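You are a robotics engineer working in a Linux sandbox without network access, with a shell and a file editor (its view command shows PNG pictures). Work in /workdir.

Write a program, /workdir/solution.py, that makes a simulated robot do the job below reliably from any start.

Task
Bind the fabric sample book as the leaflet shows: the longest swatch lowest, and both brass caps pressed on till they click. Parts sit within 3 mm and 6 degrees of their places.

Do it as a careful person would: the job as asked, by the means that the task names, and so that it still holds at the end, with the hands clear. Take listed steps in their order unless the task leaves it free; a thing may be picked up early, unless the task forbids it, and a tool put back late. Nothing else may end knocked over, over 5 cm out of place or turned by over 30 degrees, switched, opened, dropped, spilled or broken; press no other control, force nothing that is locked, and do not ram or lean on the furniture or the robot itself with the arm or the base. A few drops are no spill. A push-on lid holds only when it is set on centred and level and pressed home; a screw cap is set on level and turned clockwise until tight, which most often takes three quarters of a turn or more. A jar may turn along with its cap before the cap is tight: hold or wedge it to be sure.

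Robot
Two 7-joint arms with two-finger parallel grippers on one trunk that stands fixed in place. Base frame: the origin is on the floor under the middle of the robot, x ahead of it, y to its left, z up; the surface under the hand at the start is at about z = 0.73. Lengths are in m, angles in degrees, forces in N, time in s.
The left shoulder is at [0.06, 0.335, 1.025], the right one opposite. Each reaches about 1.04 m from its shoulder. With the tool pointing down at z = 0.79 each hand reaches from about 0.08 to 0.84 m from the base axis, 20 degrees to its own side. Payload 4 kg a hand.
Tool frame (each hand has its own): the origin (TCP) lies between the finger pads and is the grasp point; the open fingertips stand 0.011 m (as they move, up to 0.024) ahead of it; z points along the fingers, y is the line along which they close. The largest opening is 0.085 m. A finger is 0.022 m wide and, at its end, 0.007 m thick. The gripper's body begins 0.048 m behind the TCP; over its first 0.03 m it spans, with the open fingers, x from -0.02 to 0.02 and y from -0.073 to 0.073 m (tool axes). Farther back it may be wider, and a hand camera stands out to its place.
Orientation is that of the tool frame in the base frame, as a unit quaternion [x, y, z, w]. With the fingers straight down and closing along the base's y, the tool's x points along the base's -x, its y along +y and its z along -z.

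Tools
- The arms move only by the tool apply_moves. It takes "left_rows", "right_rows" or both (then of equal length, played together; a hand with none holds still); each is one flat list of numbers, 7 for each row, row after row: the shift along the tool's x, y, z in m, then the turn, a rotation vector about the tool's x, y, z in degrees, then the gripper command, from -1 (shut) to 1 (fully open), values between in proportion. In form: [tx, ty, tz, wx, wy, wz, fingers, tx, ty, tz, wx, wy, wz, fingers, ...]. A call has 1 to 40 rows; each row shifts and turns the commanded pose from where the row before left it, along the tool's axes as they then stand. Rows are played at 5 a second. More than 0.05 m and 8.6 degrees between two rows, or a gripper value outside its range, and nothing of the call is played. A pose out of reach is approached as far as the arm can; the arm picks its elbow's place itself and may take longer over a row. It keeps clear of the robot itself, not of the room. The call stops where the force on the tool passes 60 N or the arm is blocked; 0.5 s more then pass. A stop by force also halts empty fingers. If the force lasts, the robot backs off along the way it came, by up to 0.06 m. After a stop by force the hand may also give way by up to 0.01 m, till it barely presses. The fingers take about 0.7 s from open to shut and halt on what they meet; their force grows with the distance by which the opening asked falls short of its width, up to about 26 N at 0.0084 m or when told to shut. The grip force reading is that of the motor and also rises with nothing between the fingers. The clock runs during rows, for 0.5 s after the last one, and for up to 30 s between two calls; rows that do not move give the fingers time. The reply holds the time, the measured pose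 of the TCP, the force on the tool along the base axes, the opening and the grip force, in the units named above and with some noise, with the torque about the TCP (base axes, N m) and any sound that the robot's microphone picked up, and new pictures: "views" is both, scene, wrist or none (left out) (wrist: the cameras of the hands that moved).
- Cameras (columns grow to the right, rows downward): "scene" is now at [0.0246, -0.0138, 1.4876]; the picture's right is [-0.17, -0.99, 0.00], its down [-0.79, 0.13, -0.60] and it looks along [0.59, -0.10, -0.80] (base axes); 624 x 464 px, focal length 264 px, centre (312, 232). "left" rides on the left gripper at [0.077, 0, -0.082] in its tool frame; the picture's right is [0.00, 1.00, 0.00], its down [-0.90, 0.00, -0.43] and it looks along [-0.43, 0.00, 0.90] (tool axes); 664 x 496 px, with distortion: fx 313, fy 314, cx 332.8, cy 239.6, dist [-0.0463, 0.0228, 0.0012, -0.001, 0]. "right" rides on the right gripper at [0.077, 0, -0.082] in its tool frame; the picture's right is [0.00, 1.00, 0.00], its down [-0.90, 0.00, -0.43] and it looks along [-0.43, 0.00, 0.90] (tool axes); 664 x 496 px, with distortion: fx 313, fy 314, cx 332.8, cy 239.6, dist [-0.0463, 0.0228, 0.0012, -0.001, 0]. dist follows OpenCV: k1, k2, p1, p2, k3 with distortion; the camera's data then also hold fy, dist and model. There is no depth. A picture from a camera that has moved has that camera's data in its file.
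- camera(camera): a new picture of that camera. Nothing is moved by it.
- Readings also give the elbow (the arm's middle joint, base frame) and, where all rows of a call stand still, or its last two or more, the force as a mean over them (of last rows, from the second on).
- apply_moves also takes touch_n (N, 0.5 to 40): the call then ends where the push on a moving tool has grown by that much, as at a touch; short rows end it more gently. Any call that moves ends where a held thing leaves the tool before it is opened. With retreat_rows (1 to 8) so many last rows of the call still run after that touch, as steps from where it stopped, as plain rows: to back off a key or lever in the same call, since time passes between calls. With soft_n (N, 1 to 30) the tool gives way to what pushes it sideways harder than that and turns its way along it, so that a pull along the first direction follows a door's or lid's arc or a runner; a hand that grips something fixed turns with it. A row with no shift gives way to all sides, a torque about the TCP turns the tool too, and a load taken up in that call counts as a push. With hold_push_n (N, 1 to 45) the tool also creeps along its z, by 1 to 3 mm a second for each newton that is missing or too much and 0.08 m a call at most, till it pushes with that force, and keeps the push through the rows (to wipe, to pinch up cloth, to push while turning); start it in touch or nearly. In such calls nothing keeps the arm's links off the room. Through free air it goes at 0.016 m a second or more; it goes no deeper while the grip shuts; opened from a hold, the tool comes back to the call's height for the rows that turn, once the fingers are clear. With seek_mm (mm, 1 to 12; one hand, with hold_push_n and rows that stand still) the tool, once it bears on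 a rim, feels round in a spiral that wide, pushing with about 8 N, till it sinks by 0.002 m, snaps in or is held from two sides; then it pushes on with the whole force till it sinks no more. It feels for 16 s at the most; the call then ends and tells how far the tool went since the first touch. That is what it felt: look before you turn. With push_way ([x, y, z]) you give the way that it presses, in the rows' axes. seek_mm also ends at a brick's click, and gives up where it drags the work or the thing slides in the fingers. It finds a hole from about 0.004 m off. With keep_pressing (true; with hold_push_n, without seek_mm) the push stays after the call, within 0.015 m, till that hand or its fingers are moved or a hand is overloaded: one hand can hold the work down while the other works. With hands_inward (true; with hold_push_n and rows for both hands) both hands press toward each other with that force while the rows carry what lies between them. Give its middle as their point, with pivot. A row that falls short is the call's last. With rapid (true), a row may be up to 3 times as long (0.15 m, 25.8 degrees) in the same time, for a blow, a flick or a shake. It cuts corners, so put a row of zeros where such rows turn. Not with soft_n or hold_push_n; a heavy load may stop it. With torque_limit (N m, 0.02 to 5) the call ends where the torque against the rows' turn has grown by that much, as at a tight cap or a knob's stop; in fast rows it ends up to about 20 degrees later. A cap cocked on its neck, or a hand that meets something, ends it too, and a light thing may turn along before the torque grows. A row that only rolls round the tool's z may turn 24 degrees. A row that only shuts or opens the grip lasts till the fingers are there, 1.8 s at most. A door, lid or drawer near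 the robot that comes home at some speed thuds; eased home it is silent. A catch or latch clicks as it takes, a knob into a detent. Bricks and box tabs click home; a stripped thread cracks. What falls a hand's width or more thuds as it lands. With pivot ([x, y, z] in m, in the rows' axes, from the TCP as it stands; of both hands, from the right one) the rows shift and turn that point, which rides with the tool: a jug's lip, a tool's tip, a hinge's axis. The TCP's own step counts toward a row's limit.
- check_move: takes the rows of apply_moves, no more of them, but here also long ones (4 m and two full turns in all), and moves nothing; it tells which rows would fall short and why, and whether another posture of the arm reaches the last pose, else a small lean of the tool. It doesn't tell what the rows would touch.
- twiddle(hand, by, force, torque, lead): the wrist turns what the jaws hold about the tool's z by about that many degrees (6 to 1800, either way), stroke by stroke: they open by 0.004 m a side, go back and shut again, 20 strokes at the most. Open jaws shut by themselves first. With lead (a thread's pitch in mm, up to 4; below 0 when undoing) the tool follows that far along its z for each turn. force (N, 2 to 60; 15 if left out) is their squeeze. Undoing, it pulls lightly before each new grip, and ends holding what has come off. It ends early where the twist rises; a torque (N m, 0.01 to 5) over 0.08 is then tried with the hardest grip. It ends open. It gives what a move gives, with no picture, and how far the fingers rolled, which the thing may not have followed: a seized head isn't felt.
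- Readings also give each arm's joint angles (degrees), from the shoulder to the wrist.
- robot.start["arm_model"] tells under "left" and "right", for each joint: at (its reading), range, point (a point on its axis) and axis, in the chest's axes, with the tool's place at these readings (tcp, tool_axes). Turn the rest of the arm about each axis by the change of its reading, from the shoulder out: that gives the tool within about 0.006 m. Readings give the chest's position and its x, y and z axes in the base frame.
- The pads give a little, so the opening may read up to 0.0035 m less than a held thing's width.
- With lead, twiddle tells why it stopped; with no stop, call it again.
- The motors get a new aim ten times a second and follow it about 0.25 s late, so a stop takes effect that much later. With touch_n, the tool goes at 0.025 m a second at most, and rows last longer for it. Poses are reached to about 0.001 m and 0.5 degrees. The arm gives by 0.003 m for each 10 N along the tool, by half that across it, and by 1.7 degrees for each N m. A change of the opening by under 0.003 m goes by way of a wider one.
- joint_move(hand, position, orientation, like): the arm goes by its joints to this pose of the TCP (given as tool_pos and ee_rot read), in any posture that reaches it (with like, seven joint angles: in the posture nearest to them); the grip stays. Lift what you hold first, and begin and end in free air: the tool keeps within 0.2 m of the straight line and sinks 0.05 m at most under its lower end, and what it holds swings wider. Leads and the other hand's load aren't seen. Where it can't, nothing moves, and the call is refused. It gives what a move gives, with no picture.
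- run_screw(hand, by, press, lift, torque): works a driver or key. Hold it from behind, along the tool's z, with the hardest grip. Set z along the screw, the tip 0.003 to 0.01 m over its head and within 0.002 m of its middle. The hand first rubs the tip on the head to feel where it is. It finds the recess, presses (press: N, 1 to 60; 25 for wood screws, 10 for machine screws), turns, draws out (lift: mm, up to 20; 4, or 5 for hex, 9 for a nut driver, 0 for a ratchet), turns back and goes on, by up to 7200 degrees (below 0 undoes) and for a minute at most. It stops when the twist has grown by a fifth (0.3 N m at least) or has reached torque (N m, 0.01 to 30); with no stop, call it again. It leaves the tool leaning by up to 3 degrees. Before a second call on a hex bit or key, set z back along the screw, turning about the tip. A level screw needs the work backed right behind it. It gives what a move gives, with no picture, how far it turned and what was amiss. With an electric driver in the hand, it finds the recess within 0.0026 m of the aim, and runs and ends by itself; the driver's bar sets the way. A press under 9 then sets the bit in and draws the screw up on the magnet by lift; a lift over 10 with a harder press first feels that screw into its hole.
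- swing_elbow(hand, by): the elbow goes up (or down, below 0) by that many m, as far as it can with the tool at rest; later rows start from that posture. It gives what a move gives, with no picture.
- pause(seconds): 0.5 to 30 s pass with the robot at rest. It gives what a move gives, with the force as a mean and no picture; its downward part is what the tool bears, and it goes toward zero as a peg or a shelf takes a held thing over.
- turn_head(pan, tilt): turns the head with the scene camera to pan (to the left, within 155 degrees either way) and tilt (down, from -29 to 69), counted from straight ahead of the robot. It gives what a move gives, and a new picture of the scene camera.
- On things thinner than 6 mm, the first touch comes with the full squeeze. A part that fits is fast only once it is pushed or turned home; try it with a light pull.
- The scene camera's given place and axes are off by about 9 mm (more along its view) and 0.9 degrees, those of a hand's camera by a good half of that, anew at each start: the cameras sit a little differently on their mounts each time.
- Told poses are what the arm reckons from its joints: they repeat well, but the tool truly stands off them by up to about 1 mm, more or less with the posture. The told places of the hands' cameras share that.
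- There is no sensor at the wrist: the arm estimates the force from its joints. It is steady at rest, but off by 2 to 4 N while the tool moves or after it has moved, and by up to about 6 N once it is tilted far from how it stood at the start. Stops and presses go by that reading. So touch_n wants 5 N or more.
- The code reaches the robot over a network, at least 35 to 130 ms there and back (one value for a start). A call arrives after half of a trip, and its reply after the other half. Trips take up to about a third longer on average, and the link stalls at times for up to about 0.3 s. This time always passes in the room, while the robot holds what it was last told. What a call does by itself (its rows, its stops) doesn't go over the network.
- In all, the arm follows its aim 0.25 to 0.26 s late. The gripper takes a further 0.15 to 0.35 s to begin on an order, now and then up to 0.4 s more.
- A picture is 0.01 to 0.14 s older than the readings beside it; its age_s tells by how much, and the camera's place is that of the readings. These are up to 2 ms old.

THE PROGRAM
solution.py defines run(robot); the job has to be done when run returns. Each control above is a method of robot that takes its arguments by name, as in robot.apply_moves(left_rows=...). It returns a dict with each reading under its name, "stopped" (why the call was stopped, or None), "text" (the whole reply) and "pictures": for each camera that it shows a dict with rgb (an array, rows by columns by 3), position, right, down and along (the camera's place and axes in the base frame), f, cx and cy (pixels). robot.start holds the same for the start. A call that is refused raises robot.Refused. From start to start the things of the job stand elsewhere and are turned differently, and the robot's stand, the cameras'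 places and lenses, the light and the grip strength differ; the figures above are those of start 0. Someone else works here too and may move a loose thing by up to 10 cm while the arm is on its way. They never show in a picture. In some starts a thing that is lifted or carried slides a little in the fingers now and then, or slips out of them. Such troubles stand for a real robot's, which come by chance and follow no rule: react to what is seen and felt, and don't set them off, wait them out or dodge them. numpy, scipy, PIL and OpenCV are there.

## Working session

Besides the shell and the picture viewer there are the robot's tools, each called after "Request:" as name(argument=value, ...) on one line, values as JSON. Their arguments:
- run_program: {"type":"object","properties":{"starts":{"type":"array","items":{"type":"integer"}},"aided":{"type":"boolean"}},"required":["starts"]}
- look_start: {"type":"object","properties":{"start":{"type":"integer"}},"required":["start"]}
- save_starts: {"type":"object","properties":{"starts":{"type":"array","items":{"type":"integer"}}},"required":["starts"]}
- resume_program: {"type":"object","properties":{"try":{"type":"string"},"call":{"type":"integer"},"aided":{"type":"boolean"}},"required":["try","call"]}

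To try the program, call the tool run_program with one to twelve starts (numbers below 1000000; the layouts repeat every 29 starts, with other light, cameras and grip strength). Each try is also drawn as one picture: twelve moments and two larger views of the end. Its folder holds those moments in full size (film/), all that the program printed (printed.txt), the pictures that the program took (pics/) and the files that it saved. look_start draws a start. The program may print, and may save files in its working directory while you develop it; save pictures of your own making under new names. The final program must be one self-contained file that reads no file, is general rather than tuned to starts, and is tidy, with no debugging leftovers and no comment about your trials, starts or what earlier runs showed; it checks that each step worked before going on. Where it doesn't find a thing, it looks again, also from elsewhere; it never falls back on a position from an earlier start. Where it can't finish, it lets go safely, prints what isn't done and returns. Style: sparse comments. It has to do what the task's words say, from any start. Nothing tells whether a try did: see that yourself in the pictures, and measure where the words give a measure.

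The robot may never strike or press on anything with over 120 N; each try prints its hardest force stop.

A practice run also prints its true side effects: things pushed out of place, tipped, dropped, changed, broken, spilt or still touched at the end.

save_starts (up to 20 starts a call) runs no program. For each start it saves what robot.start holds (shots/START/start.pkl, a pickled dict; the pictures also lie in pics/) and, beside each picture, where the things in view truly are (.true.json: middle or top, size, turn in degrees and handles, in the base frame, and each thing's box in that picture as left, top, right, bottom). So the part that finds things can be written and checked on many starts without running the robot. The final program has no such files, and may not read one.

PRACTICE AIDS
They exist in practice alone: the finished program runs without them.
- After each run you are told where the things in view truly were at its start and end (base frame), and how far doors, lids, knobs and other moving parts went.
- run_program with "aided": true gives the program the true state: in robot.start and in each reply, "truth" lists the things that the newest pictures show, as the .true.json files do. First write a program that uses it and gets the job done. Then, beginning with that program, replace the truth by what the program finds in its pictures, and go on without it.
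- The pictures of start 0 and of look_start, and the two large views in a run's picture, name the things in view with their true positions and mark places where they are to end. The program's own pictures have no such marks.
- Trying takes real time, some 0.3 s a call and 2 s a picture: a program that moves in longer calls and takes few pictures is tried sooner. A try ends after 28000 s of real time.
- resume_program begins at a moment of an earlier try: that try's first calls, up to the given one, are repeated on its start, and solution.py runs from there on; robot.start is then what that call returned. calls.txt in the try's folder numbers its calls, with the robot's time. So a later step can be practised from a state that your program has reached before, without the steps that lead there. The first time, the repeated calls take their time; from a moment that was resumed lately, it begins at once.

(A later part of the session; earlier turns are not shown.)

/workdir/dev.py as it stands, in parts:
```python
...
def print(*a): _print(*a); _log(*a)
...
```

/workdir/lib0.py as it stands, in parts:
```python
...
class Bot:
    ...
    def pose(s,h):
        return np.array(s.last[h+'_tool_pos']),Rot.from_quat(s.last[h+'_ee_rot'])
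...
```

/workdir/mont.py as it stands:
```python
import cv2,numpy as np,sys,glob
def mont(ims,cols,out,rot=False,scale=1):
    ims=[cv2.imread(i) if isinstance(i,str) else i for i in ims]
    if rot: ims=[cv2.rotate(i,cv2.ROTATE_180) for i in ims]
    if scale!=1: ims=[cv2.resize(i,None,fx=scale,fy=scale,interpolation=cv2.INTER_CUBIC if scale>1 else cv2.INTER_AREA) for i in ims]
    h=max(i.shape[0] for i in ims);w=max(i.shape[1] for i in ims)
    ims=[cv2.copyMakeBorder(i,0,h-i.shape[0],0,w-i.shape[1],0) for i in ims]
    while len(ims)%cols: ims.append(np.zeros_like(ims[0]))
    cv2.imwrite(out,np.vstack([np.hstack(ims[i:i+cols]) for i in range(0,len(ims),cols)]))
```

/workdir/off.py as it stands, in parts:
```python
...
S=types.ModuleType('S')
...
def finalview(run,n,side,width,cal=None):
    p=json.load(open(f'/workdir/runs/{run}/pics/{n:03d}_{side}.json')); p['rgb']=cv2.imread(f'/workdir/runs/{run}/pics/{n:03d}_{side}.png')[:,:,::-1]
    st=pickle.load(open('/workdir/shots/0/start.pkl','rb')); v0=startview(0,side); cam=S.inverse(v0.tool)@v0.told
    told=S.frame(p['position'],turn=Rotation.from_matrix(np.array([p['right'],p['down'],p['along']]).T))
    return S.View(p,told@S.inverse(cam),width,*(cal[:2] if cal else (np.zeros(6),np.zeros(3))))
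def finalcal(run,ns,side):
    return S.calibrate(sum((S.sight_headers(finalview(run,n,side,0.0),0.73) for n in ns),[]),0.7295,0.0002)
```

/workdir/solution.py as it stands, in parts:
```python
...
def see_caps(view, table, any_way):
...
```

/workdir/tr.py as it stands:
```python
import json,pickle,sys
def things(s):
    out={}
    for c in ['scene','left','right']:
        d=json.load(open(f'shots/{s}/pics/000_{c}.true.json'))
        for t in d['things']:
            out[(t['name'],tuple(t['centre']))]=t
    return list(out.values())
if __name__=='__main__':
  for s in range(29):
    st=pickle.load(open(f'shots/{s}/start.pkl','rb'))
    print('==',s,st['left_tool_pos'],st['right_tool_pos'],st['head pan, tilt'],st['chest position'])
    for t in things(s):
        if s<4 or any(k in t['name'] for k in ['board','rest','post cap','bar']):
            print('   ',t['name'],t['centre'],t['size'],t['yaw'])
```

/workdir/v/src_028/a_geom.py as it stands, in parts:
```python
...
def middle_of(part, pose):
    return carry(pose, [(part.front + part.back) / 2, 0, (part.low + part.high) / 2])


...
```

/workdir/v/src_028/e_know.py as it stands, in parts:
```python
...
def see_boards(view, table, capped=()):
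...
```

```bash
cd /workdir && cat > t43.py <<'EOF'
from off import *
import os
run='029_start17268'
ns=sorted((int(os.path.basename(f)[:3]),os.path.basename(f)[4:-4]) for f in glob.glob(f'runs/{run}/pics/*.png'))
cal={'left':finalcal(run,[n for n,s in ns if s=='left' and n>0][:6],'left'),'right':finalcal(run,[n for n,s in ns if s=='right' and n>0][:6],'right')}
calls={int(l.split()[0]):l.split()[1] for l in open(f'runs/{run}/calls.txt') if l[0].isdigit()}
for n,s in ns[3:30]:
    if s=='scene' or cal[s] is None: continue
    v=finalview(run,n,s,0.07,cal[s]); b=S.see_boards(v,cal[s][2])
    print(n,calls.get(n),s,[np.round(S.middle_of(S.BOARD,x.pose)[:2],3) for x in b],'tcp',np.round(v.tool[:3,3],3))
ims=[]
for d in sorted(glob.glob('runs/02[89]_*')):
    f=sorted(glob.glob(d+'/pics/*.png'))[-1]; im=cv2.imread(f)[60:400,170:500].copy(); cv2.putText(im,d.split('start')[1],(5,20),0,0.7,(0,255,255),2); ims.append(im)
mont(ims,4,'v/a.png')
EOF
python t43.py
```

```text
12 24.1 left [array([0.646, 0.091])] tcp [0.506 0.051 0.981]
16 27.2 left [] tcp [0.633 0.296 0.915]
19 29.8 left [] tcp [0.543 0.3   0.872]
23 33.0 left [] tcp [0.576 0.228 0.867]
26 47.9 left [array([0.645, 0.09 ])] tcp [0.559 0.157 0.939]
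30 52.4 left [] tcp [0.629 0.147 0.893]
34 72.0 left [array([0.646, 0.091])] tcp [0.666 0.094 0.826]
46 85.9 right [array([0.646, 0.091])] tcp [ 0.507 -0.052  0.982]
49 88.5 right [] tcp [ 0.636 -0.088  0.904]
53 104.7 right [] tcp [ 0.545 -0.094  0.859]
56 107.5 right [] tcp [ 0.578 -0.023  0.856]
60 110.4 right [array([0.645, 0.092])] tcp [0.562 0.047 0.926]
63 130.8 right [array([0.643, 0.09 ])] tcp [ 0.51  -0.026  0.895]
67 138.2 right [array([0.698, 0.119])] tcp [0.67  0.09  0.828]
70 141.6 right [array([0.698, 0.118])] tcp [0.715 0.118 0.82 ]
82 153.9 left [array([0.696, 0.116])] tcp [0.73  0.015 0.826]
93 162.7 left [] tcp [0.719 0.118 0.824]
97 167.7 left [] tcp [0.747 0.119 0.802]
104 173.8 left [] tcp [0.719 0.118 0.825]
107 176.4 left [] tcp [0.725 0.267 0.82 ]
118 187.1 left [] tcp [0.718 0.118 0.822]
122 190.9 left [] tcp [0.749 0.119 0.807]
128 197.3 left [array([0.697, 0.119])] tcp [0.719 0.119 0.826]
131 199.7 left [] tcp [ 0.571 -0.061  0.818]
142 210.2 left [] tcp [0.718 0.118 0.824]
147 214.2 left [] tcp [0.747 0.118 0.801]
153 219.3 left [array([0.697, 0.118])] tcp [0.72  0.119 0.825]
```

View /workdir/v/a.png

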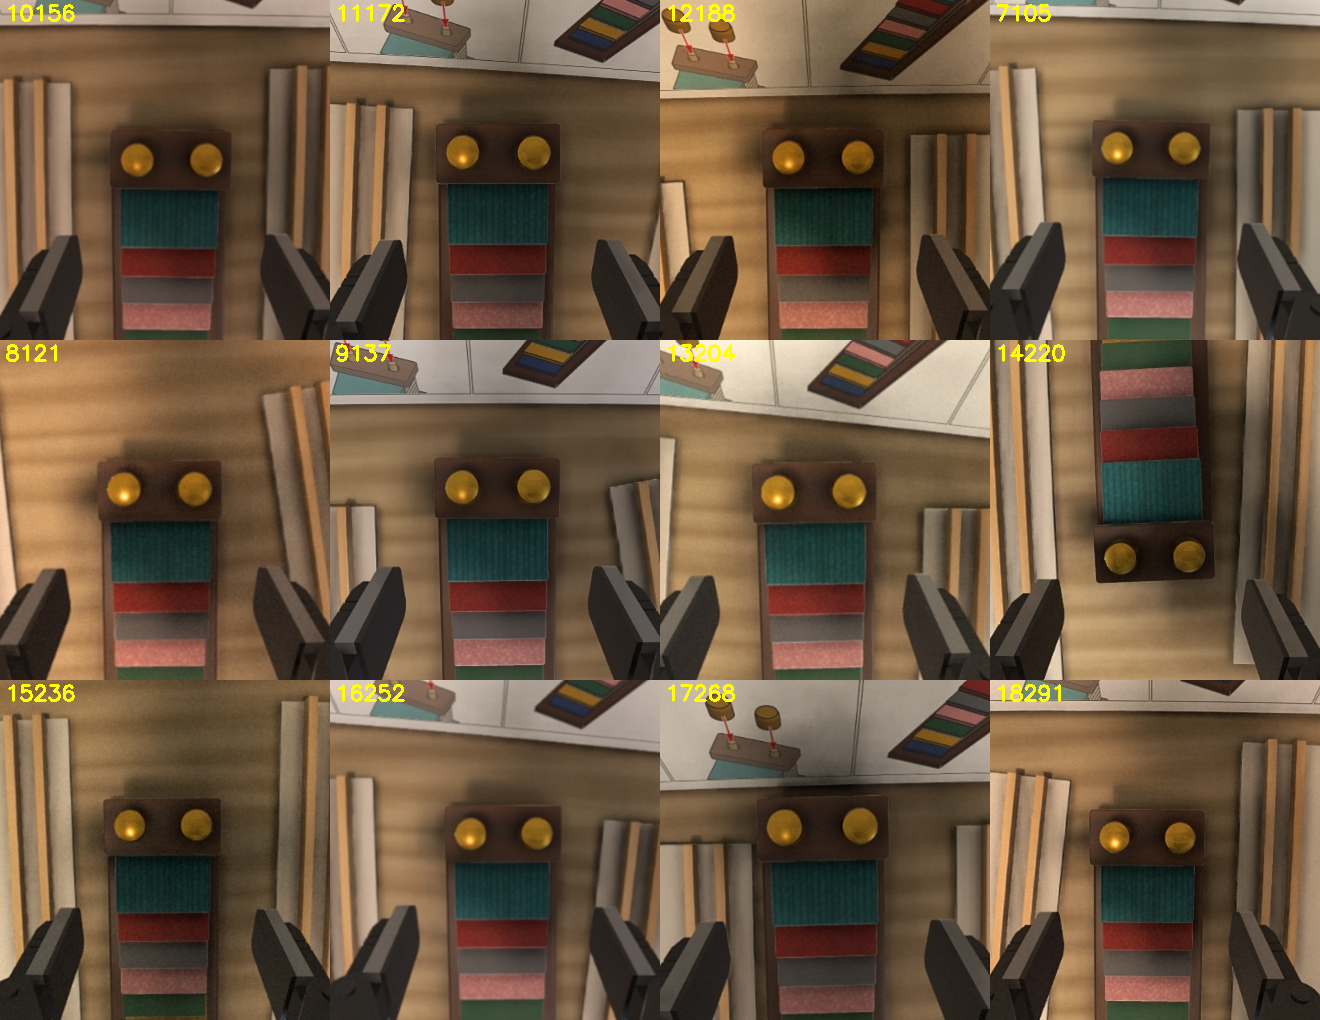

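Request:
run_program(starts=[20322,21338,22354,23370,24386,25402,26418,27419,28435])

```text
start 20322: the program ran to its end; ended at 421 s after 363 calls; force stops 0; side effects: none; picture: runs/030_start20322/film.png
truly, at the start (base frame, m): sample book back board middle [0.642, 0.052, 0.76], turned -90.0 degrees; blue twill swatch middle [0.653, -0.034, 0.744], turned -92.0 degrees; yellow tweed swatch middle [0.684, 0.221, 0.744], turned -88.0 degrees; green velvet swatch middle [0.509, -0.106, 0.744], turned -92.0 degrees; pink linen swatch middle [0.531, 0.138, 0.744], turned -88.0 degrees; grey wool swatch middle [0.519, 0.214, 0.744], turned -88.0 degrees; red canvas swatch middle [0.649, -0.11, 0.744], turned -92.0 degrees; teal corduroy swatch middle [0.491, -0.03, 0.744], turned -92.0 degrees; sample book clamp bar middle [0.647, 0.143, 0.746], turned -88.0 degrees; brass post cap middle [0.522, 0.029, 0.736], turned 35.0 degrees; brass post cap middle [0.504, -0.209, 0.736], turned 0.0 degrees; ribbed card rest middle [0.59, -0.071, 0.736], turned -92.0 degrees; ribbed card rest middle [0.616, 0.18, 0.736], turned -88.0 degrees; black screw foot middle [0.665, -0.385, 0.841], turned -90.0 degrees; brass leg ferrule middle [0.665, -0.385, 0.826], turned -90.0 degrees; white leg bead middle [0.665, -0.385, 0.815], turned -90.0 degrees
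truly, at the end (base frame, m): sample book back board middle [0.646, 0.05, 0.76], turned -91.0 degrees; blue twill swatch middle [0.648, 0.051, 0.744], turned -91.0 degrees; yellow tweed swatch middle [0.657, 0.051, 0.749], turned -91.0 degrees; green velvet swatch middle [0.665, 0.05, 0.753], turned -91.0 degrees; pink linen swatch middle [0.674, 0.049, 0.758], turned -91.0 degrees; grey wool swatch middle [0.683, 0.05, 0.762], turned -91.0 degrees; red canvas swatch middle [0.691, 0.05, 0.767], turned -91.0 degrees; teal corduroy swatch middle [0.7, 0.05, 0.771], turned -91.0 degrees; sample book clamp bar middle [0.716, 0.049, 0.777], turned -91.0 degrees; brass post cap middle [0.715, 0.034, 0.789], turned 35.0 degrees; brass post cap middle [0.716, 0.064, 0.789], turned -1.0 degrees; black screw foot middle [0.665, -0.385, 0.841], turned -90.0 degrees; ribbed card rest middle [0.59, -0.071, 0.736], turned -92.0 degrees; ribbed card rest middle [0.616, 0.18, 0.736], turned -88.0 degrees; grey leg baluster middle [0.665, -0.385, 0.796], turned -90.0 degrees; dark leg collar middle [0.665, -0.385, 0.778], turned -90.0 degrees
The book is bound.

start 21338: the program ran to its end; ended at 462 s after 380 calls; force stops 0; side effects: none; picture: runs/030_start21338/film.png
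truly, at the start (base frame, m): sample book back board middle [0.706, 0.052, 0.76], turned -93.0 degrees; blue twill swatch middle [0.715, -0.071, 0.744], turned -80.0 degrees; yellow tweed swatch middle [0.74, 0.216, 0.744], turned -90.0 degrees; green velvet swatch middle [0.589, -0.171, 0.744], turned -80.0 degrees; pink linen swatch middle [0.583, 0.14, 0.744], turned -90.0 degrees; grey wool swatch middle [0.575, 0.216, 0.744], turned -90.0 degrees; red canvas swatch middle [0.727, -0.146, 0.744], turned -80.0 degrees; teal corduroy swatch middle [0.556, -0.1, 0.744], turned -80.0 degrees; sample book clamp bar middle [0.7, 0.14, 0.746], turned -90.0 degrees; brass post cap middle [0.522, 0.053, 0.736], turned 1.0 degrees; brass post cap middle [0.562, 0.079, 0.736], turned 99.0 degrees; ribbed card rest middle [0.67, 0.178, 0.736], turned -90.0 degrees; ribbed card rest middle [0.661, -0.119, 0.736], turned -80.0 degrees; black screw foot middle [0.715, -0.385, 0.841], turned -90.0 degrees; brass leg ferrule middle [0.715, -0.385, 0.826], turned -90.0 degrees; white leg bead middle [0.715, -0.385, 0.815], turned -90.0 degrees
truly, at the end (base frame, m): sample book back board middle [0.715, 0.05, 0.76], turned -94.0 degrees; blue twill swatch middle [0.718, 0.049, 0.744], turned -93.0 degrees; yellow tweed swatch middle [0.726, 0.048, 0.749], turned -93.0 degrees; green velvet swatch middle [0.735, 0.048, 0.753], turned -93.0 degrees; pink linen swatch middle [0.743, 0.047, 0.758], turned -93.0 degrees; grey wool swatch middle [0.752, 0.047, 0.762], turned -93.0 degrees; red canvas swatch middle [0.76, 0.046, 0.767], turned -93.0 degrees; teal corduroy swatch middle [0.769, 0.046, 0.771], turned -93.0 degrees; sample book clamp bar middle [0.785, 0.045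, 0.777], turned -94.0 degrees; brass post cap middle [0.784, 0.03, 0.789], turned -3.0 degrees; brass post cap middle [0.786, 0.06, 0.789], turned 98.0 degrees; ribbed card rest middle [0.67, 0.178, 0.736], turned -90.0 degrees; sample book leaflet middle [0.942, 0.052, 0.863], turned -90.0 degrees; ribbed card rest middle [0.661, -0.119, 0.736], turned -80.0 degrees; black screw foot middle [0.715, -0.385, 0.841], turned -90.0 degrees; white leg bead middle [0.715, -0.385, 0.815], turned -90.0 degrees
Trying again to put the pink swatch on the posts: the pink swatch slipped out of the fingers.
The book is bound.

start 22354: the program ran to its end; ended at 367 s after 305 calls; force stops 0; side effects: none; picture: runs/030_start22354/film.png
truly, at the start (base frame, m): sample book back board middle [0.579, -0.056, 0.76], turned -92.0 degrees; blue twill swatch middle [0.633, -0.17, 0.744], turned -95.0 degrees; yellow tweed swatch middle [0.624, 0.117, 0.744], turned -90.0 degrees; green velvet swatch middle [0.484, -0.233, 0.744], turned -95.0 degrees; pink linen swatch middle [0.468, 0.041, 0.744], turned -90.0 degrees; grey wool swatch middle [0.459, 0.117, 0.744], turned -90.0 degrees; red canvas swatch middle [0.624, -0.245, 0.744], turned -95.0 degrees; teal corduroy swatch middle [0.471, -0.155, 0.744], turned -95.0 degrees; sample book clamp bar middle [0.585, 0.041, 0.746], turned -90.0 degrees; brass post cap middle [0.444, -0.072, 0.736], turned 117.0 degrees; brass post cap middle [0.398, -0.027, 0.736], turned 18.0 degrees; ribbed card rest middle [0.568, -0.202, 0.736], turned -95.0 degrees; black screw foot middle [0.615, -0.485, 0.841], turned -90.0 degrees; brass leg ferrule middle [0.615, -0.485, 0.826], turned -90.0 degrees; white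 leg bead middle [0.615, -0.485, 0.815], turned -90.0 degrees; grey leg baluster middle [0.615, -0.485, 0.796], turned -90.0 degrees
truly, at the end (base frame, m): sample book back board middle [0.582, -0.056, 0.76], turned -91.0 degrees; blue twill swatch middle [0.585, -0.056, 0.744], turned -91.0 degrees; yellow tweed swatch middle [0.594, -0.056, 0.749], turned -91.0 degrees; green velvet swatch middle [0.602, -0.056, 0.753], turned -91.0 degrees; pink linen swatch middle [0.611, -0.056, 0.758], turned -91.0 degrees; grey wool swatch middle [0.619, -0.057, 0.762], turned -91.0 degrees; red canvas swatch middle [0.628, -0.057, 0.767], turned -91.0 degrees; teal corduroy swatch middle [0.636, -0.057, 0.771], turned -91.0 degrees; sample book clamp bar middle [0.652, -0.058, 0.777], turned -91.0 degrees; brass post cap middle [0.653, -0.043, 0.789], turned 110.0 degrees; brass post cap middle [0.652, -0.073, 0.789], turned 17.0 degrees; ribbed card rest middle [0.554, 0.079, 0.736], turned -90.0 degrees; ribbed card rest middle [0.568, -0.202, 0.736], turned -95.0 degrees; sample book leaflet middle [0.839, -0.047, 0.863], turned -89.0 degrees; new beech bobbin middle [0.675, -0.355, 0.742], turned -90.0 degrees
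The book is bound.

start 23370: the program ran to its end; ended at 386 s after 331 calls; force stops 0; side effects: none; picture: runs/030_start23370/film.png
truly, at the start (base frame, m): sample book back board middle [0.564, 0.038, 0.76], turned -95.0 degrees; blue twill swatch middle [0.717, -0.065, 0.744], turned -92.0 degrees; yellow tweed swatch middle [0.745, 0.21, 0.744], turned -92.0 degrees; green velvet swatch middle [0.573, -0.136, 0.744], turned -92.0 degrees; pink linen swatch middle [0.585, 0.141, 0.744], turned -92.0 degrees; grey wool swatch middle [0.58, 0.217, 0.744], turned -92.0 degrees; red canvas swatch middle [0.713, -0.141, 0.744], turned -92.0 degrees; teal corduroy swatch middle [0.555, -0.06, 0.744], turned -92.0 degrees; sample book clamp bar middle [0.702, 0.136, 0.746], turned -92.0 degrees; brass post cap middle [0.486, 0.177, 0.736], turned 64.0 degrees; brass post cap middle [0.637, 0.271, 0.736], turned 48.0 degrees; ribbed card rest middle [0.674, 0.175, 0.736], turned -92.0 degrees; ribbed card rest middle [0.654, -0.101, 0.736], turned -92.0 degrees; black screw foot middle [0.715, -0.385, 0.841], turned -90.0 degrees
truly, at the end (base frame, m): sample book back board middle [0.632, 0.052, 0.76], turned -94.0 degrees; blue twill swatch middle [0.635, 0.053, 0.744], turned -95.0 degrees; yellow tweed swatch middle [0.644, 0.052, 0.749], turned -95.0 degrees; green velvet swatch middle [0.652, 0.051, 0.753], turned -95.0 degrees; pink linen swatch middle [0.661, 0.05, 0.758], turned -95.0 degrees; grey wool swatch middle [0.669, 0.05, 0.762], turned -95.0 degrees; red canvas swatch middle [0.678, 0.048, 0.767], turned -94.0 degrees; teal corduroy swatch middle [0.686, 0.048, 0.771], turned -94.0 degrees; sample book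 clamp bar middle [0.702, 0.046, 0.777], turned -94.0 degrees; brass post cap middle [0.701, 0.032, 0.789], turned 60.0 degrees; brass post cap middle [0.703, 0.062, 0.789], turned 104.0 degrees; ribbed card rest middle [0.674, 0.175, 0.736], turned -92.0 degrees; ribbed card rest middle [0.654, -0.101, 0.736], turned -92.0 degrees; black screw foot middle [0.715, -0.385, 0.841], turned -90.0 degrees; white leg bead middle [0.715, -0.385, 0.815], turned -90.0 degrees; grey leg baluster middle [0.715, -0.385, 0.796], turned -90.0 degrees
The book is bound.

start 24386: the program ran to its end; ended at 390 s after 302 calls; force stops 0; side effects: none; picture: runs/030_start24386/film.png
truly, at the start (base frame, m): sample book back board middle [0.696, -0.057, 0.76], turned -85.0 degrees; blue twill swatch middle [0.72, -0.18, 0.744], turned -87.0 degrees; yellow tweed swatch middle [0.748, 0.108, 0.744], turned -89.0 degrees; green velvet swatch middle [0.582, -0.263, 0.744], turned -87.0 degrees; pink linen swatch middle [0.592, 0.03, 0.744], turned -89.0 degrees; grey wool swatch middle [0.583, 0.105, 0.744], turned -89.0 degrees; red canvas swatch middle [0.722, -0.256, 0.744], turned -87.0 degrees; teal corduroy swatch middle [0.558, -0.189, 0.744], turned -87.0 degrees; sample book clamp bar middle [0.709, 0.031, 0.746], turned -89.0 degrees; brass post cap middle [0.554, -0.082, 0.736], turned 174.0 degrees; brass post cap middle [0.54, -0.048, 0.736], turned -13.0 degrees; ribbed card rest middle [0.66, -0.221, 0.736], turned -87.0 degrees; ribbed card rest middle [0.679, 0.069, 0.736], turned -89.0 degrees; black screw foot middle [0.715, -0.485, 0.841], turned -90.0 degrees; brass leg ferrule middle [0.715, -0.485, 0.826], turned -90.0 degrees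; white leg bead middle [0.715, -0.485, 0.815], turned -90.0 degrees
truly, at the end (base frame, m): sample book back board middle [0.701, -0.054, 0.76], turned -84.0 degrees; blue twill swatch middle [0.704, -0.054, 0.744], turned -83.0 degrees; yellow tweed swatch middle [0.713, -0.053, 0.749], turned -83.0 degrees; green velvet swatch middle [0.721, -0.052, 0.753], turned -83.0 degrees; pink linen swatch middle [0.729, -0.051, 0.758], turned -83.0 degrees; grey wool swatch middle [0.738, -0.05, 0.762], turned -83.0 degrees; red canvas swatch middle [0.746, -0.049, 0.767], turned -83.0 degrees; teal corduroy swatch middle [0.755, -0.048, 0.771], turned -83.0 degrees; sample book clamp bar middle [0.771, -0.047, 0.777], turned -83.0 degrees; brass post cap middle [0.772, -0.062, 0.789], turned -178.0 degrees; brass post cap middle [0.769, -0.032, 0.789], turned 38.0 degrees; ribbed card rest middle [0.679, 0.069, 0.736], turned -89.0 degrees; ribbed card rest middle [0.66, -0.221, 0.736], turned -87.0 degrees; sample book leaflet middle [0.942, -0.048, 0.863], turned -90.0 degrees; new beech bobbin middle [0.775, -0.355, 0.742], turned -90.0 degrees
The book is bound.

start 25402: the program ran to its end; ended at 377 s after 317 calls; force stops 0; side effects: none; picture: runs/030_start25402/film.png
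truly, at the start (base frame, m): sample book back board middle [0.643, 0.064, 0.76], turned -88.0 degrees; blue twill swatch middle [0.675, -0.026, 0.744], turned -90.0 degrees; yellow tweed swatch middle [0.691, 0.231, 0.744], turned -88.0 degrees; green velvet swatch middle [0.533, -0.102, 0.744], turned -90.0 degrees; pink linen swatch middle [0.537, 0.149, 0.744], turned -88.0 degrees; grey wool swatch middle [0.526, 0.225, 0.744], turned -88.0 degrees; red canvas swatch middle [0.673, -0.102, 0.744], turned -90.0 degrees; teal corduroy swatch middle [0.513, -0.027, 0.744], turned -90.0 degrees; sample book clamp bar middle [0.654, 0.153, 0.746], turned -88.0 degrees; brass post cap middle [0.442, 0.179, 0.736], turned 9.0 degrees; brass post cap middle [0.445, 0.214, 0.736], turned 44.0 degrees; ribbed card rest middle [0.613, -0.064, 0.736], turned -90.0 degrees; ribbed card rest middle [0.622, 0.19, 0.736], turned -88.0 degrees; black screw foot middle [0.665, -0.385, 0.841], turned -90.0 degrees; brass leg ferrule middle [0.665, -0.385, 0.826], turned -90.0 degrees; white leg bead middle [0.665, -0.385, 0.815], turned -90.0 degrees
truly, at the end (base frame, m): sample book back board middle [0.648, 0.067, 0.76], turned -89.0 degrees; blue twill swatch middle [0.65, 0.067, 0.744], turned -89.0 degrees; yellow tweed swatch middle [0.659, 0.067, 0.749], turned -89.0 degrees; green velvet swatch middle [0.667, 0.068, 0.753], turned -90.0 degrees; pink linen swatch middle [0.676, 0.068, 0.758], turned -90.0 degrees; grey wool swatch middle [0.684, 0.068, 0.762], turned -90.0 degrees; red canvas swatch middle [0.693, 0.068, 0.767], turned -90.0 degrees; teal corduroy swatch middle [0.701, 0.068, 0.771], turned -90.0 degrees; sample book clamp bar middle [0.718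, 0.068, 0.777], turned -89.0 degrees; brass post cap middle [0.717, 0.083, 0.789], turned -49.0 degrees; brass post cap middle [0.718, 0.053, 0.789], turned 5.0 degrees; black screw foot middle [0.665, -0.385, 0.841], turned -90.0 degrees; ribbed card rest middle [0.622, 0.19, 0.736], turned -88.0 degrees; white leg bead middle [0.665, -0.385, 0.815], turned -90.0 degrees; ribbed card rest middle [0.613, -0.064, 0.736], turned -90.0 degrees; grey leg baluster middle [0.665, -0.385, 0.796], turned -90.0 degrees
The book is bound.

start 26418: the program ran to its end; ended at 401 s after 316 calls; force stops 0; side effects: none; picture: runs/030_start26418/film.png
truly, at the start (base frame, m): sample book back board middle [0.63, -0.046, 0.76], turned -90.0 degrees; blue twill swatch middle [0.614, -0.171, 0.744], turned -99.0 degrees; yellow tweed swatch middle [0.64, 0.116, 0.744], turned -90.0 degrees; green velvet swatch middle [0.461, -0.225, 0.744], turned -99.0 degrees; pink linen swatch middle [0.483, 0.04, 0.744], turned -90.0 degrees; grey wool swatch middle [0.475, 0.116, 0.744], turned -90.0 degrees; red canvas swatch middle [0.6, -0.246, 0.744], turned -99.0 degrees; teal corduroy swatch middle [0.453, -0.146, 0.744], turned -99.0 degrees; sample book clamp bar middle [0.6, 0.04, 0.746], turned -90.0 degrees; brass post cap middle [0.464, -0.038, 0.736], turned 84.0 degrees; brass post cap middle [0.391, 0.139, 0.736], turned 88.0 degrees; ribbed card rest middle [0.546, -0.199, 0.736], turned -99.0 degrees; black screw foot middle [0.615, -0.485, 0.841], turned -90.0 degrees; ribbed card rest middle [0.57, 0.078, 0.736], turned -90.0 degrees; brass leg ferrule middle [0.615, -0.485, 0.826], turned -90.0 degrees; white leg bead middle [0.615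, -0.485, 0.815], turned -90.0 degrees
truly, at the end (base frame, m): sample book back board middle [0.577, -0.073, 0.76], turned -99.0 degrees; blue twill swatch middle [0.579, -0.074, 0.744], turned -98.0 degrees; yellow tweed swatch middle [0.588, -0.075, 0.749], turned -98.0 degrees; green velvet swatch middle [0.597, -0.077, 0.753], turned -98.0 degrees; pink linen swatch middle [0.605, -0.078, 0.758], turned -98.0 degrees; grey wool swatch middle [0.614, -0.079, 0.762], turned -98.0 degrees; red canvas swatch middle [0.622, -0.08, 0.767], turned -98.0 degrees; teal corduroy swatch middle [0.63, -0.082, 0.771], turned -99.0 degrees; sample book clamp bar middle [0.646, -0.084, 0.777], turned -99.0 degrees; brass post cap middle [0.648, -0.069, 0.789], turned 73.0 degrees; brass post cap middle [0.644, -0.099, 0.789], turned 25.0 degrees; black screw foot middle [0.615, -0.485, 0.841], turned -90.0 degrees; brass leg ferrule middle [0.615, -0.485, 0.826], turned -90.0 degrees; white leg bead middle [0.615, -0.485, 0.815], turned -90.0 degrees; grey leg baluster middle [0.615, -0.485, 0.796], turned -90.0 degrees; dark leg collar middle [0.615, -0.485, 0.778], turned -90.0 degrees
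The book is bound.

start 27419: the program ran to its end; ended at 391 s after 352 calls; force stops 0; side effects: none; picture: runs/030_start27419/film.png
truly, at the start (base frame, m): sample book back board middle [0.73, -0.018, 0.76], turned -77.0 degrees; blue twill swatch middle [0.7, -0.123, 0.744], turned -90.0 degrees; yellow tweed swatch middle [0.74, 0.166, 0.744], turned -90.0 degrees; green velvet swatch middle [0.558, -0.199, 0.744], turned -90.0 degrees; pink linen swatch middle [0.583, 0.09, 0.744], turned -90.0 degrees; grey wool swatch middle [0.575, 0.166, 0.744], turned -90.0 degrees; red canvas swatch middle [0.698, -0.199, 0.744], turned -90.0 degrees; teal corduroy swatch middle [0.538, -0.123, 0.744], turned -90.0 degrees; sample book clamp bar middle [0.7, 0.09, 0.746], turned -90.0 degrees; brass post cap middle [0.53, 0.031, 0.736], turned 176.0 degrees; brass post cap middle [0.493, 0.003, 0.736], turned 138.0 degrees; ribbed card rest middle [0.638, -0.161, 0.736], turned -90.0 degrees; ribbed card rest middle [0.67, 0.128, 0.736], turned -90.0 degrees; black screw foot middle [0.715, -0.435, 0.841], turned -90.0 degrees; brass leg ferrule middle [0.715, -0.435, 0.826], turned -90.0 degrees; white leg bead middle [0.715, -0.435, 0.815], turned -90.0 degrees
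truly, at the end (base frame, m): sample book back board middle [0.731, -0.015, 0.76], turned -76.0 degrees; blue twill swatch middle [0.734, -0.013, 0.744], turned -76.0 degrees; yellow tweed swatch middle [0.742, -0.011, 0.749], turned -76.0 degrees; green velvet swatch middle [0.75, -0.009, 0.753], turned -76.0 degrees; pink linen swatch middle [0.758, -0.007, 0.758], turned -76.0 degrees; grey wool swatch middle [0.767, -0.005, 0.762], turned -76.0 degrees; red canvas swatch middle [0.775, -0.003, 0.767], turned -76.0 degrees; teal corduroy swatch middle [0.783, -0.001, 0.771], turned -76.0 degrees; sample book clamp bar middle [0.799, 0.003, 0.777], turned -77.0 degrees; brass post cap middle [0.803, -0.012, 0.789], turned -175.0 degrees; brass post cap middle [0.795, 0.017, 0.789], turned 156.0 degrees; ribbed card rest middle [0.67, 0.128, 0.736], turned -90.0 degrees; sample book leaflet middle [0.942, 0.002, 0.863], turned -90.0 degrees; ribbed card rest middle [0.638, -0.161, 0.736], turned -90.0 degrees; new beech bobbin middle [0.775, -0.305, 0.742], turned -90.0 degrees
Trying again to press a cap on till it clicks: the fingers did not get the post cap.
The book is bound.

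start 28435: the program ran to its end; ended at 389 s after 319 calls; force stops 0; side effects: none; picture: runs/030_start28435/film.png
truly, at the start (base frame, m): sample book back board middle [0.719, 0.067, 0.76], turned -92.0 degrees; blue twill swatch middle [0.757, -0.027, 0.744], turned -90.0 degrees; yellow tweed swatch middle [0.777, 0.232, 0.744], turned -89.0 degrees; green velvet swatch middle [0.615, -0.103, 0.744], turned -90.0 degrees; pink linen swatch middle [0.622, 0.152, 0.744], turned -89.0 degrees; grey wool swatch middle [0.612, 0.228, 0.744], turned -89.0 degrees; red canvas swatch middle [0.755, -0.103, 0.744], turned -90.0 degrees; teal corduroy swatch middle [0.595, -0.027, 0.744], turned -90.0 degrees; sample book clamp bar middle [0.739, 0.155, 0.746], turned -89.0 degrees; brass post cap middle [0.642, -0.186, 0.736], turned -1.0 degrees; brass post cap middle [0.54, 0.077, 0.736], turned -150.0 degrees; ribbed card rest middle [0.695, -0.065, 0.736], turned -90.0 degrees; ribbed card rest middle [0.708, 0.192, 0.736], turned -89.0 degrees
truly, at the end (base frame, m): sample book back board middle [0.723, 0.067, 0.76], turned -91.0 degrees; blue twill swatch middle [0.726, 0.067, 0.744], turned -92.0 degrees; yellow tweed swatch middle [0.734, 0.067, 0.749], turned -92.0 degrees; green velvet swatch middle [0.743, 0.067, 0.753], turned -92.0 degrees; pink linen swatch middle [0.751, 0.066, 0.758], turned -92.0 degrees; grey wool swatch middle [0.76, 0.066, 0.762], turned -92.0 degrees; red canvas swatch middle [0.768, 0.065, 0.767], turned -91.0 degrees; teal corduroy swatch middle [0.777, 0.065, 0.771], turned -91.0 degrees; sample book clamp bar middle [0.793, 0.065, 0.777], turned -91.0 degrees; brass post cap middle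 [0.794, 0.08, 0.789], turned 18.0 degrees; brass post cap middle [0.793, 0.05, 0.789], turned -151.0 degrees; ribbed card rest middle [0.695, -0.065, 0.736], turned -90.0 degrees; ribbed card rest middle [0.708, 0.192, 0.736], turned -89.0 degrees; sample book leaflet middle [0.992, 0.052, 0.863], turned -90.0 degrees; black screw foot middle [0.765, -0.385, 0.841], turned -90.0 degrees; grey leg baluster middle [0.765, -0.385, 0.796], turned -90.0 degrees
The book is bound.
```

```bash
cd /workdir && cmp solution.py v/solution_028.py && echo "final build unchanged"; cat > t44.py <<'EOF'
from off import *
import os
def listing(run):
    ns=sorted((int(os.path.basename(f)[:3]),os.path.basename(f)[4:-4]) for f in glob.glob(f'runs/{run}/pics/*.png'))
    return ns,{h:finalcal(run,[n for n,s in ns if s==h and n>0][:6],h) for h in('left','right')}
for run in ('030_start23370','030_start26418'):
    ns,cal=listing(run); last=None; print(run)
    for n,s in ns[3:24]:
        if s=='scene' or cal[s] is None: continue
        v=finalview(run,n,s,0.07,cal[s]); b=S.see_boards(v,cal[s][2])
        if b: print('  ',n,s,np.round(S.middle_of(S.BOARD,b[0].pose)[:2],3),'tcp',np.round(v.tool[:3,3],3))
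run='030_start27419'; ns,cal=listing(run); print(run)
for n,s in ns[-24:]:
    v=finalview(run,n,s,0.03,cal[s]); c=[np.round(x.pose[:2,3],3) for x in S.see_caps(v,cal[s][2],False) if x.pose[0,3]<0.7]
    if c: print('  ',n,s,c,'tcp',np.round(v.tool[:3,3],3))
ims=[]
for d in sorted(glob.glob('runs/030_*')):
    f=sorted(glob.glob(d+'/pics/*.png'))[-1]; im=cv2.imread(f)[100:440,200:464].copy(); cv2.putText(im,d.split('start')[1],(5,20),0,0.7,(0,255,255),2); ims.append(im)
mont(ims+[ims[0]*0],5,'v/a.png')
EOF
python t44.py
```

```text
final build unchanged
030_start23370
   12 left [0.564 0.039] tcp [0.508 0.052 0.984]
   19 left [0.565 0.036] tcp [0.616 0.251 0.86 ]
   23 left [0.565 0.037] tcp [0.647 0.181 0.854]
   34 left [0.631 0.053] tcp [0.592 0.038 0.827]
   37 left [0.629 0.051] tcp [0.658 0.054 0.826]
   49 right [0.629 0.056] tcp [ 0.508 -0.049  0.983]
   56 right [0.627 0.052] tcp [ 0.579 -0.166  0.86 ]
   59 right [0.629 0.055] tcp [ 0.613 -0.095  0.856]
   66 right [0.628 0.055] tcp [ 0.543 -0.098  0.897]
   70 right [0.628 0.056] tcp [0.655 0.054 0.825]
   104 right [0.627 0.056] tcp [0.654 0.055 0.826]
030_start26418
   9 left [ 0.631 -0.045] tcp [0.508 0.052 0.982]
   23 left [ 0.63  -0.046] tcp [0.52  0.012 0.923]
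   27 left [ 0.632 -0.046] tcp [0.589 0.002 0.88 ]
   35 left [ 0.576 -0.07 ] tcp [ 0.627 -0.042  0.893]
   38 left [ 0.574 -0.073] tcp [ 0.604 -0.072  0.826]
   60 right [ 0.572 -0.073] tcp [ 0.493 -0.126  0.926]
   72 right [ 0.573 -0.075] tcp [ 0.601 -0.075  0.828]
   102 right [ 0.574 -0.073] tcp [ 0.6   -0.077  0.826]
030_start27419
   290 right [array([0.493, 0.   ]), array([0.53 , 0.028])] tcp [0.487 0.    0.825]
   314 right [array([0.53 , 0.029])] tcp [0.523 0.03  0.826]
   330 right [array([0.591, 0.01 ])] tcp [0.495 0.027 0.817]
   336 right [array([0.592, 0.01 ])] tcp [0.497 0.138 0.818]
   339 right [array([0.591, 0.01 ])] tcp [0.575 0.028 0.819]
   342 right [array([0.59 , 0.011])] tcp [ 0.495 -0.081  0.818]
   345 right [array([0.59 , 0.011])] tcp [ 0.462 -0.082  0.891]
   348 right [array([0.591, 0.011])] tcp [0.555 0.012 0.813]
   351 right [array([0.591, 0.011])] tcp [0.455 0.009 0.813]
   354 right [array([0.591, 0.01 ])] tcp [0.555 0.12  0.813]
   358 right [array([0.59, 0.01])] tcp [0.635 0.01  0.814]
   361 right [array([0.59 , 0.011])] tcp [ 0.555 -0.1    0.813]
   364 right [array([0.591, 0.01 ])] tcp [0.584 0.012 0.824]
```

View /workdir/v/a.png

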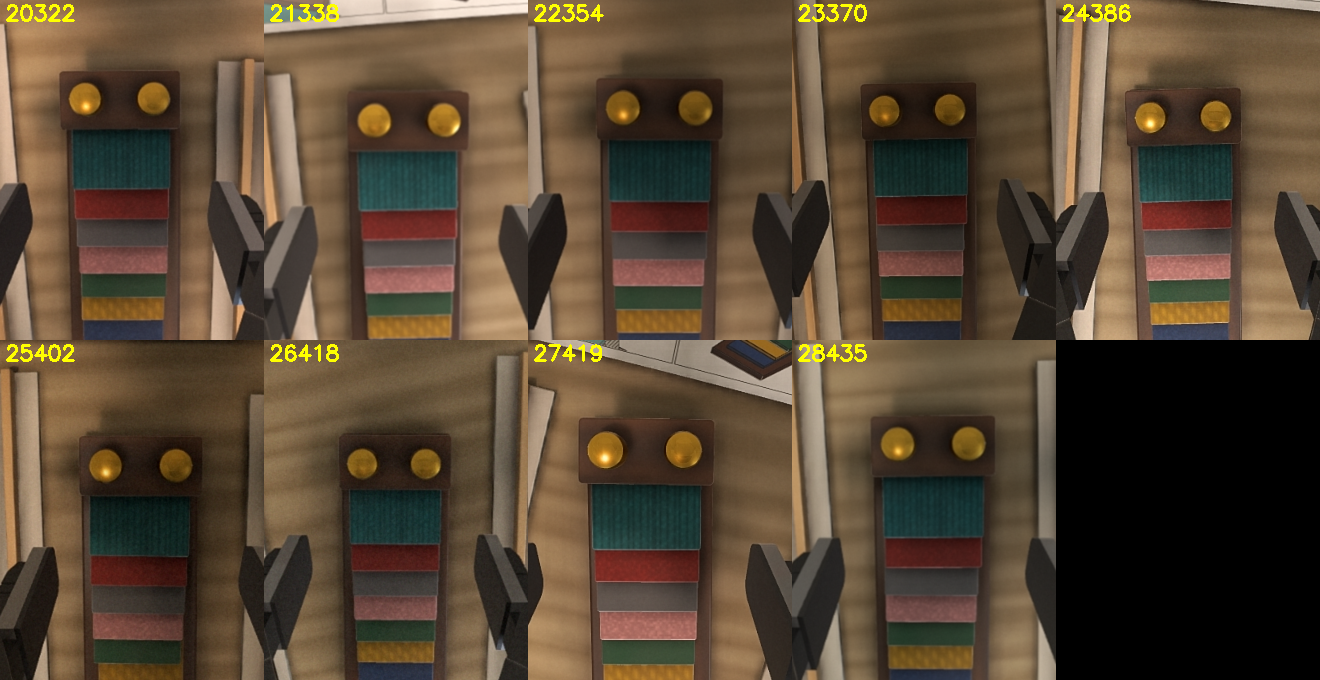

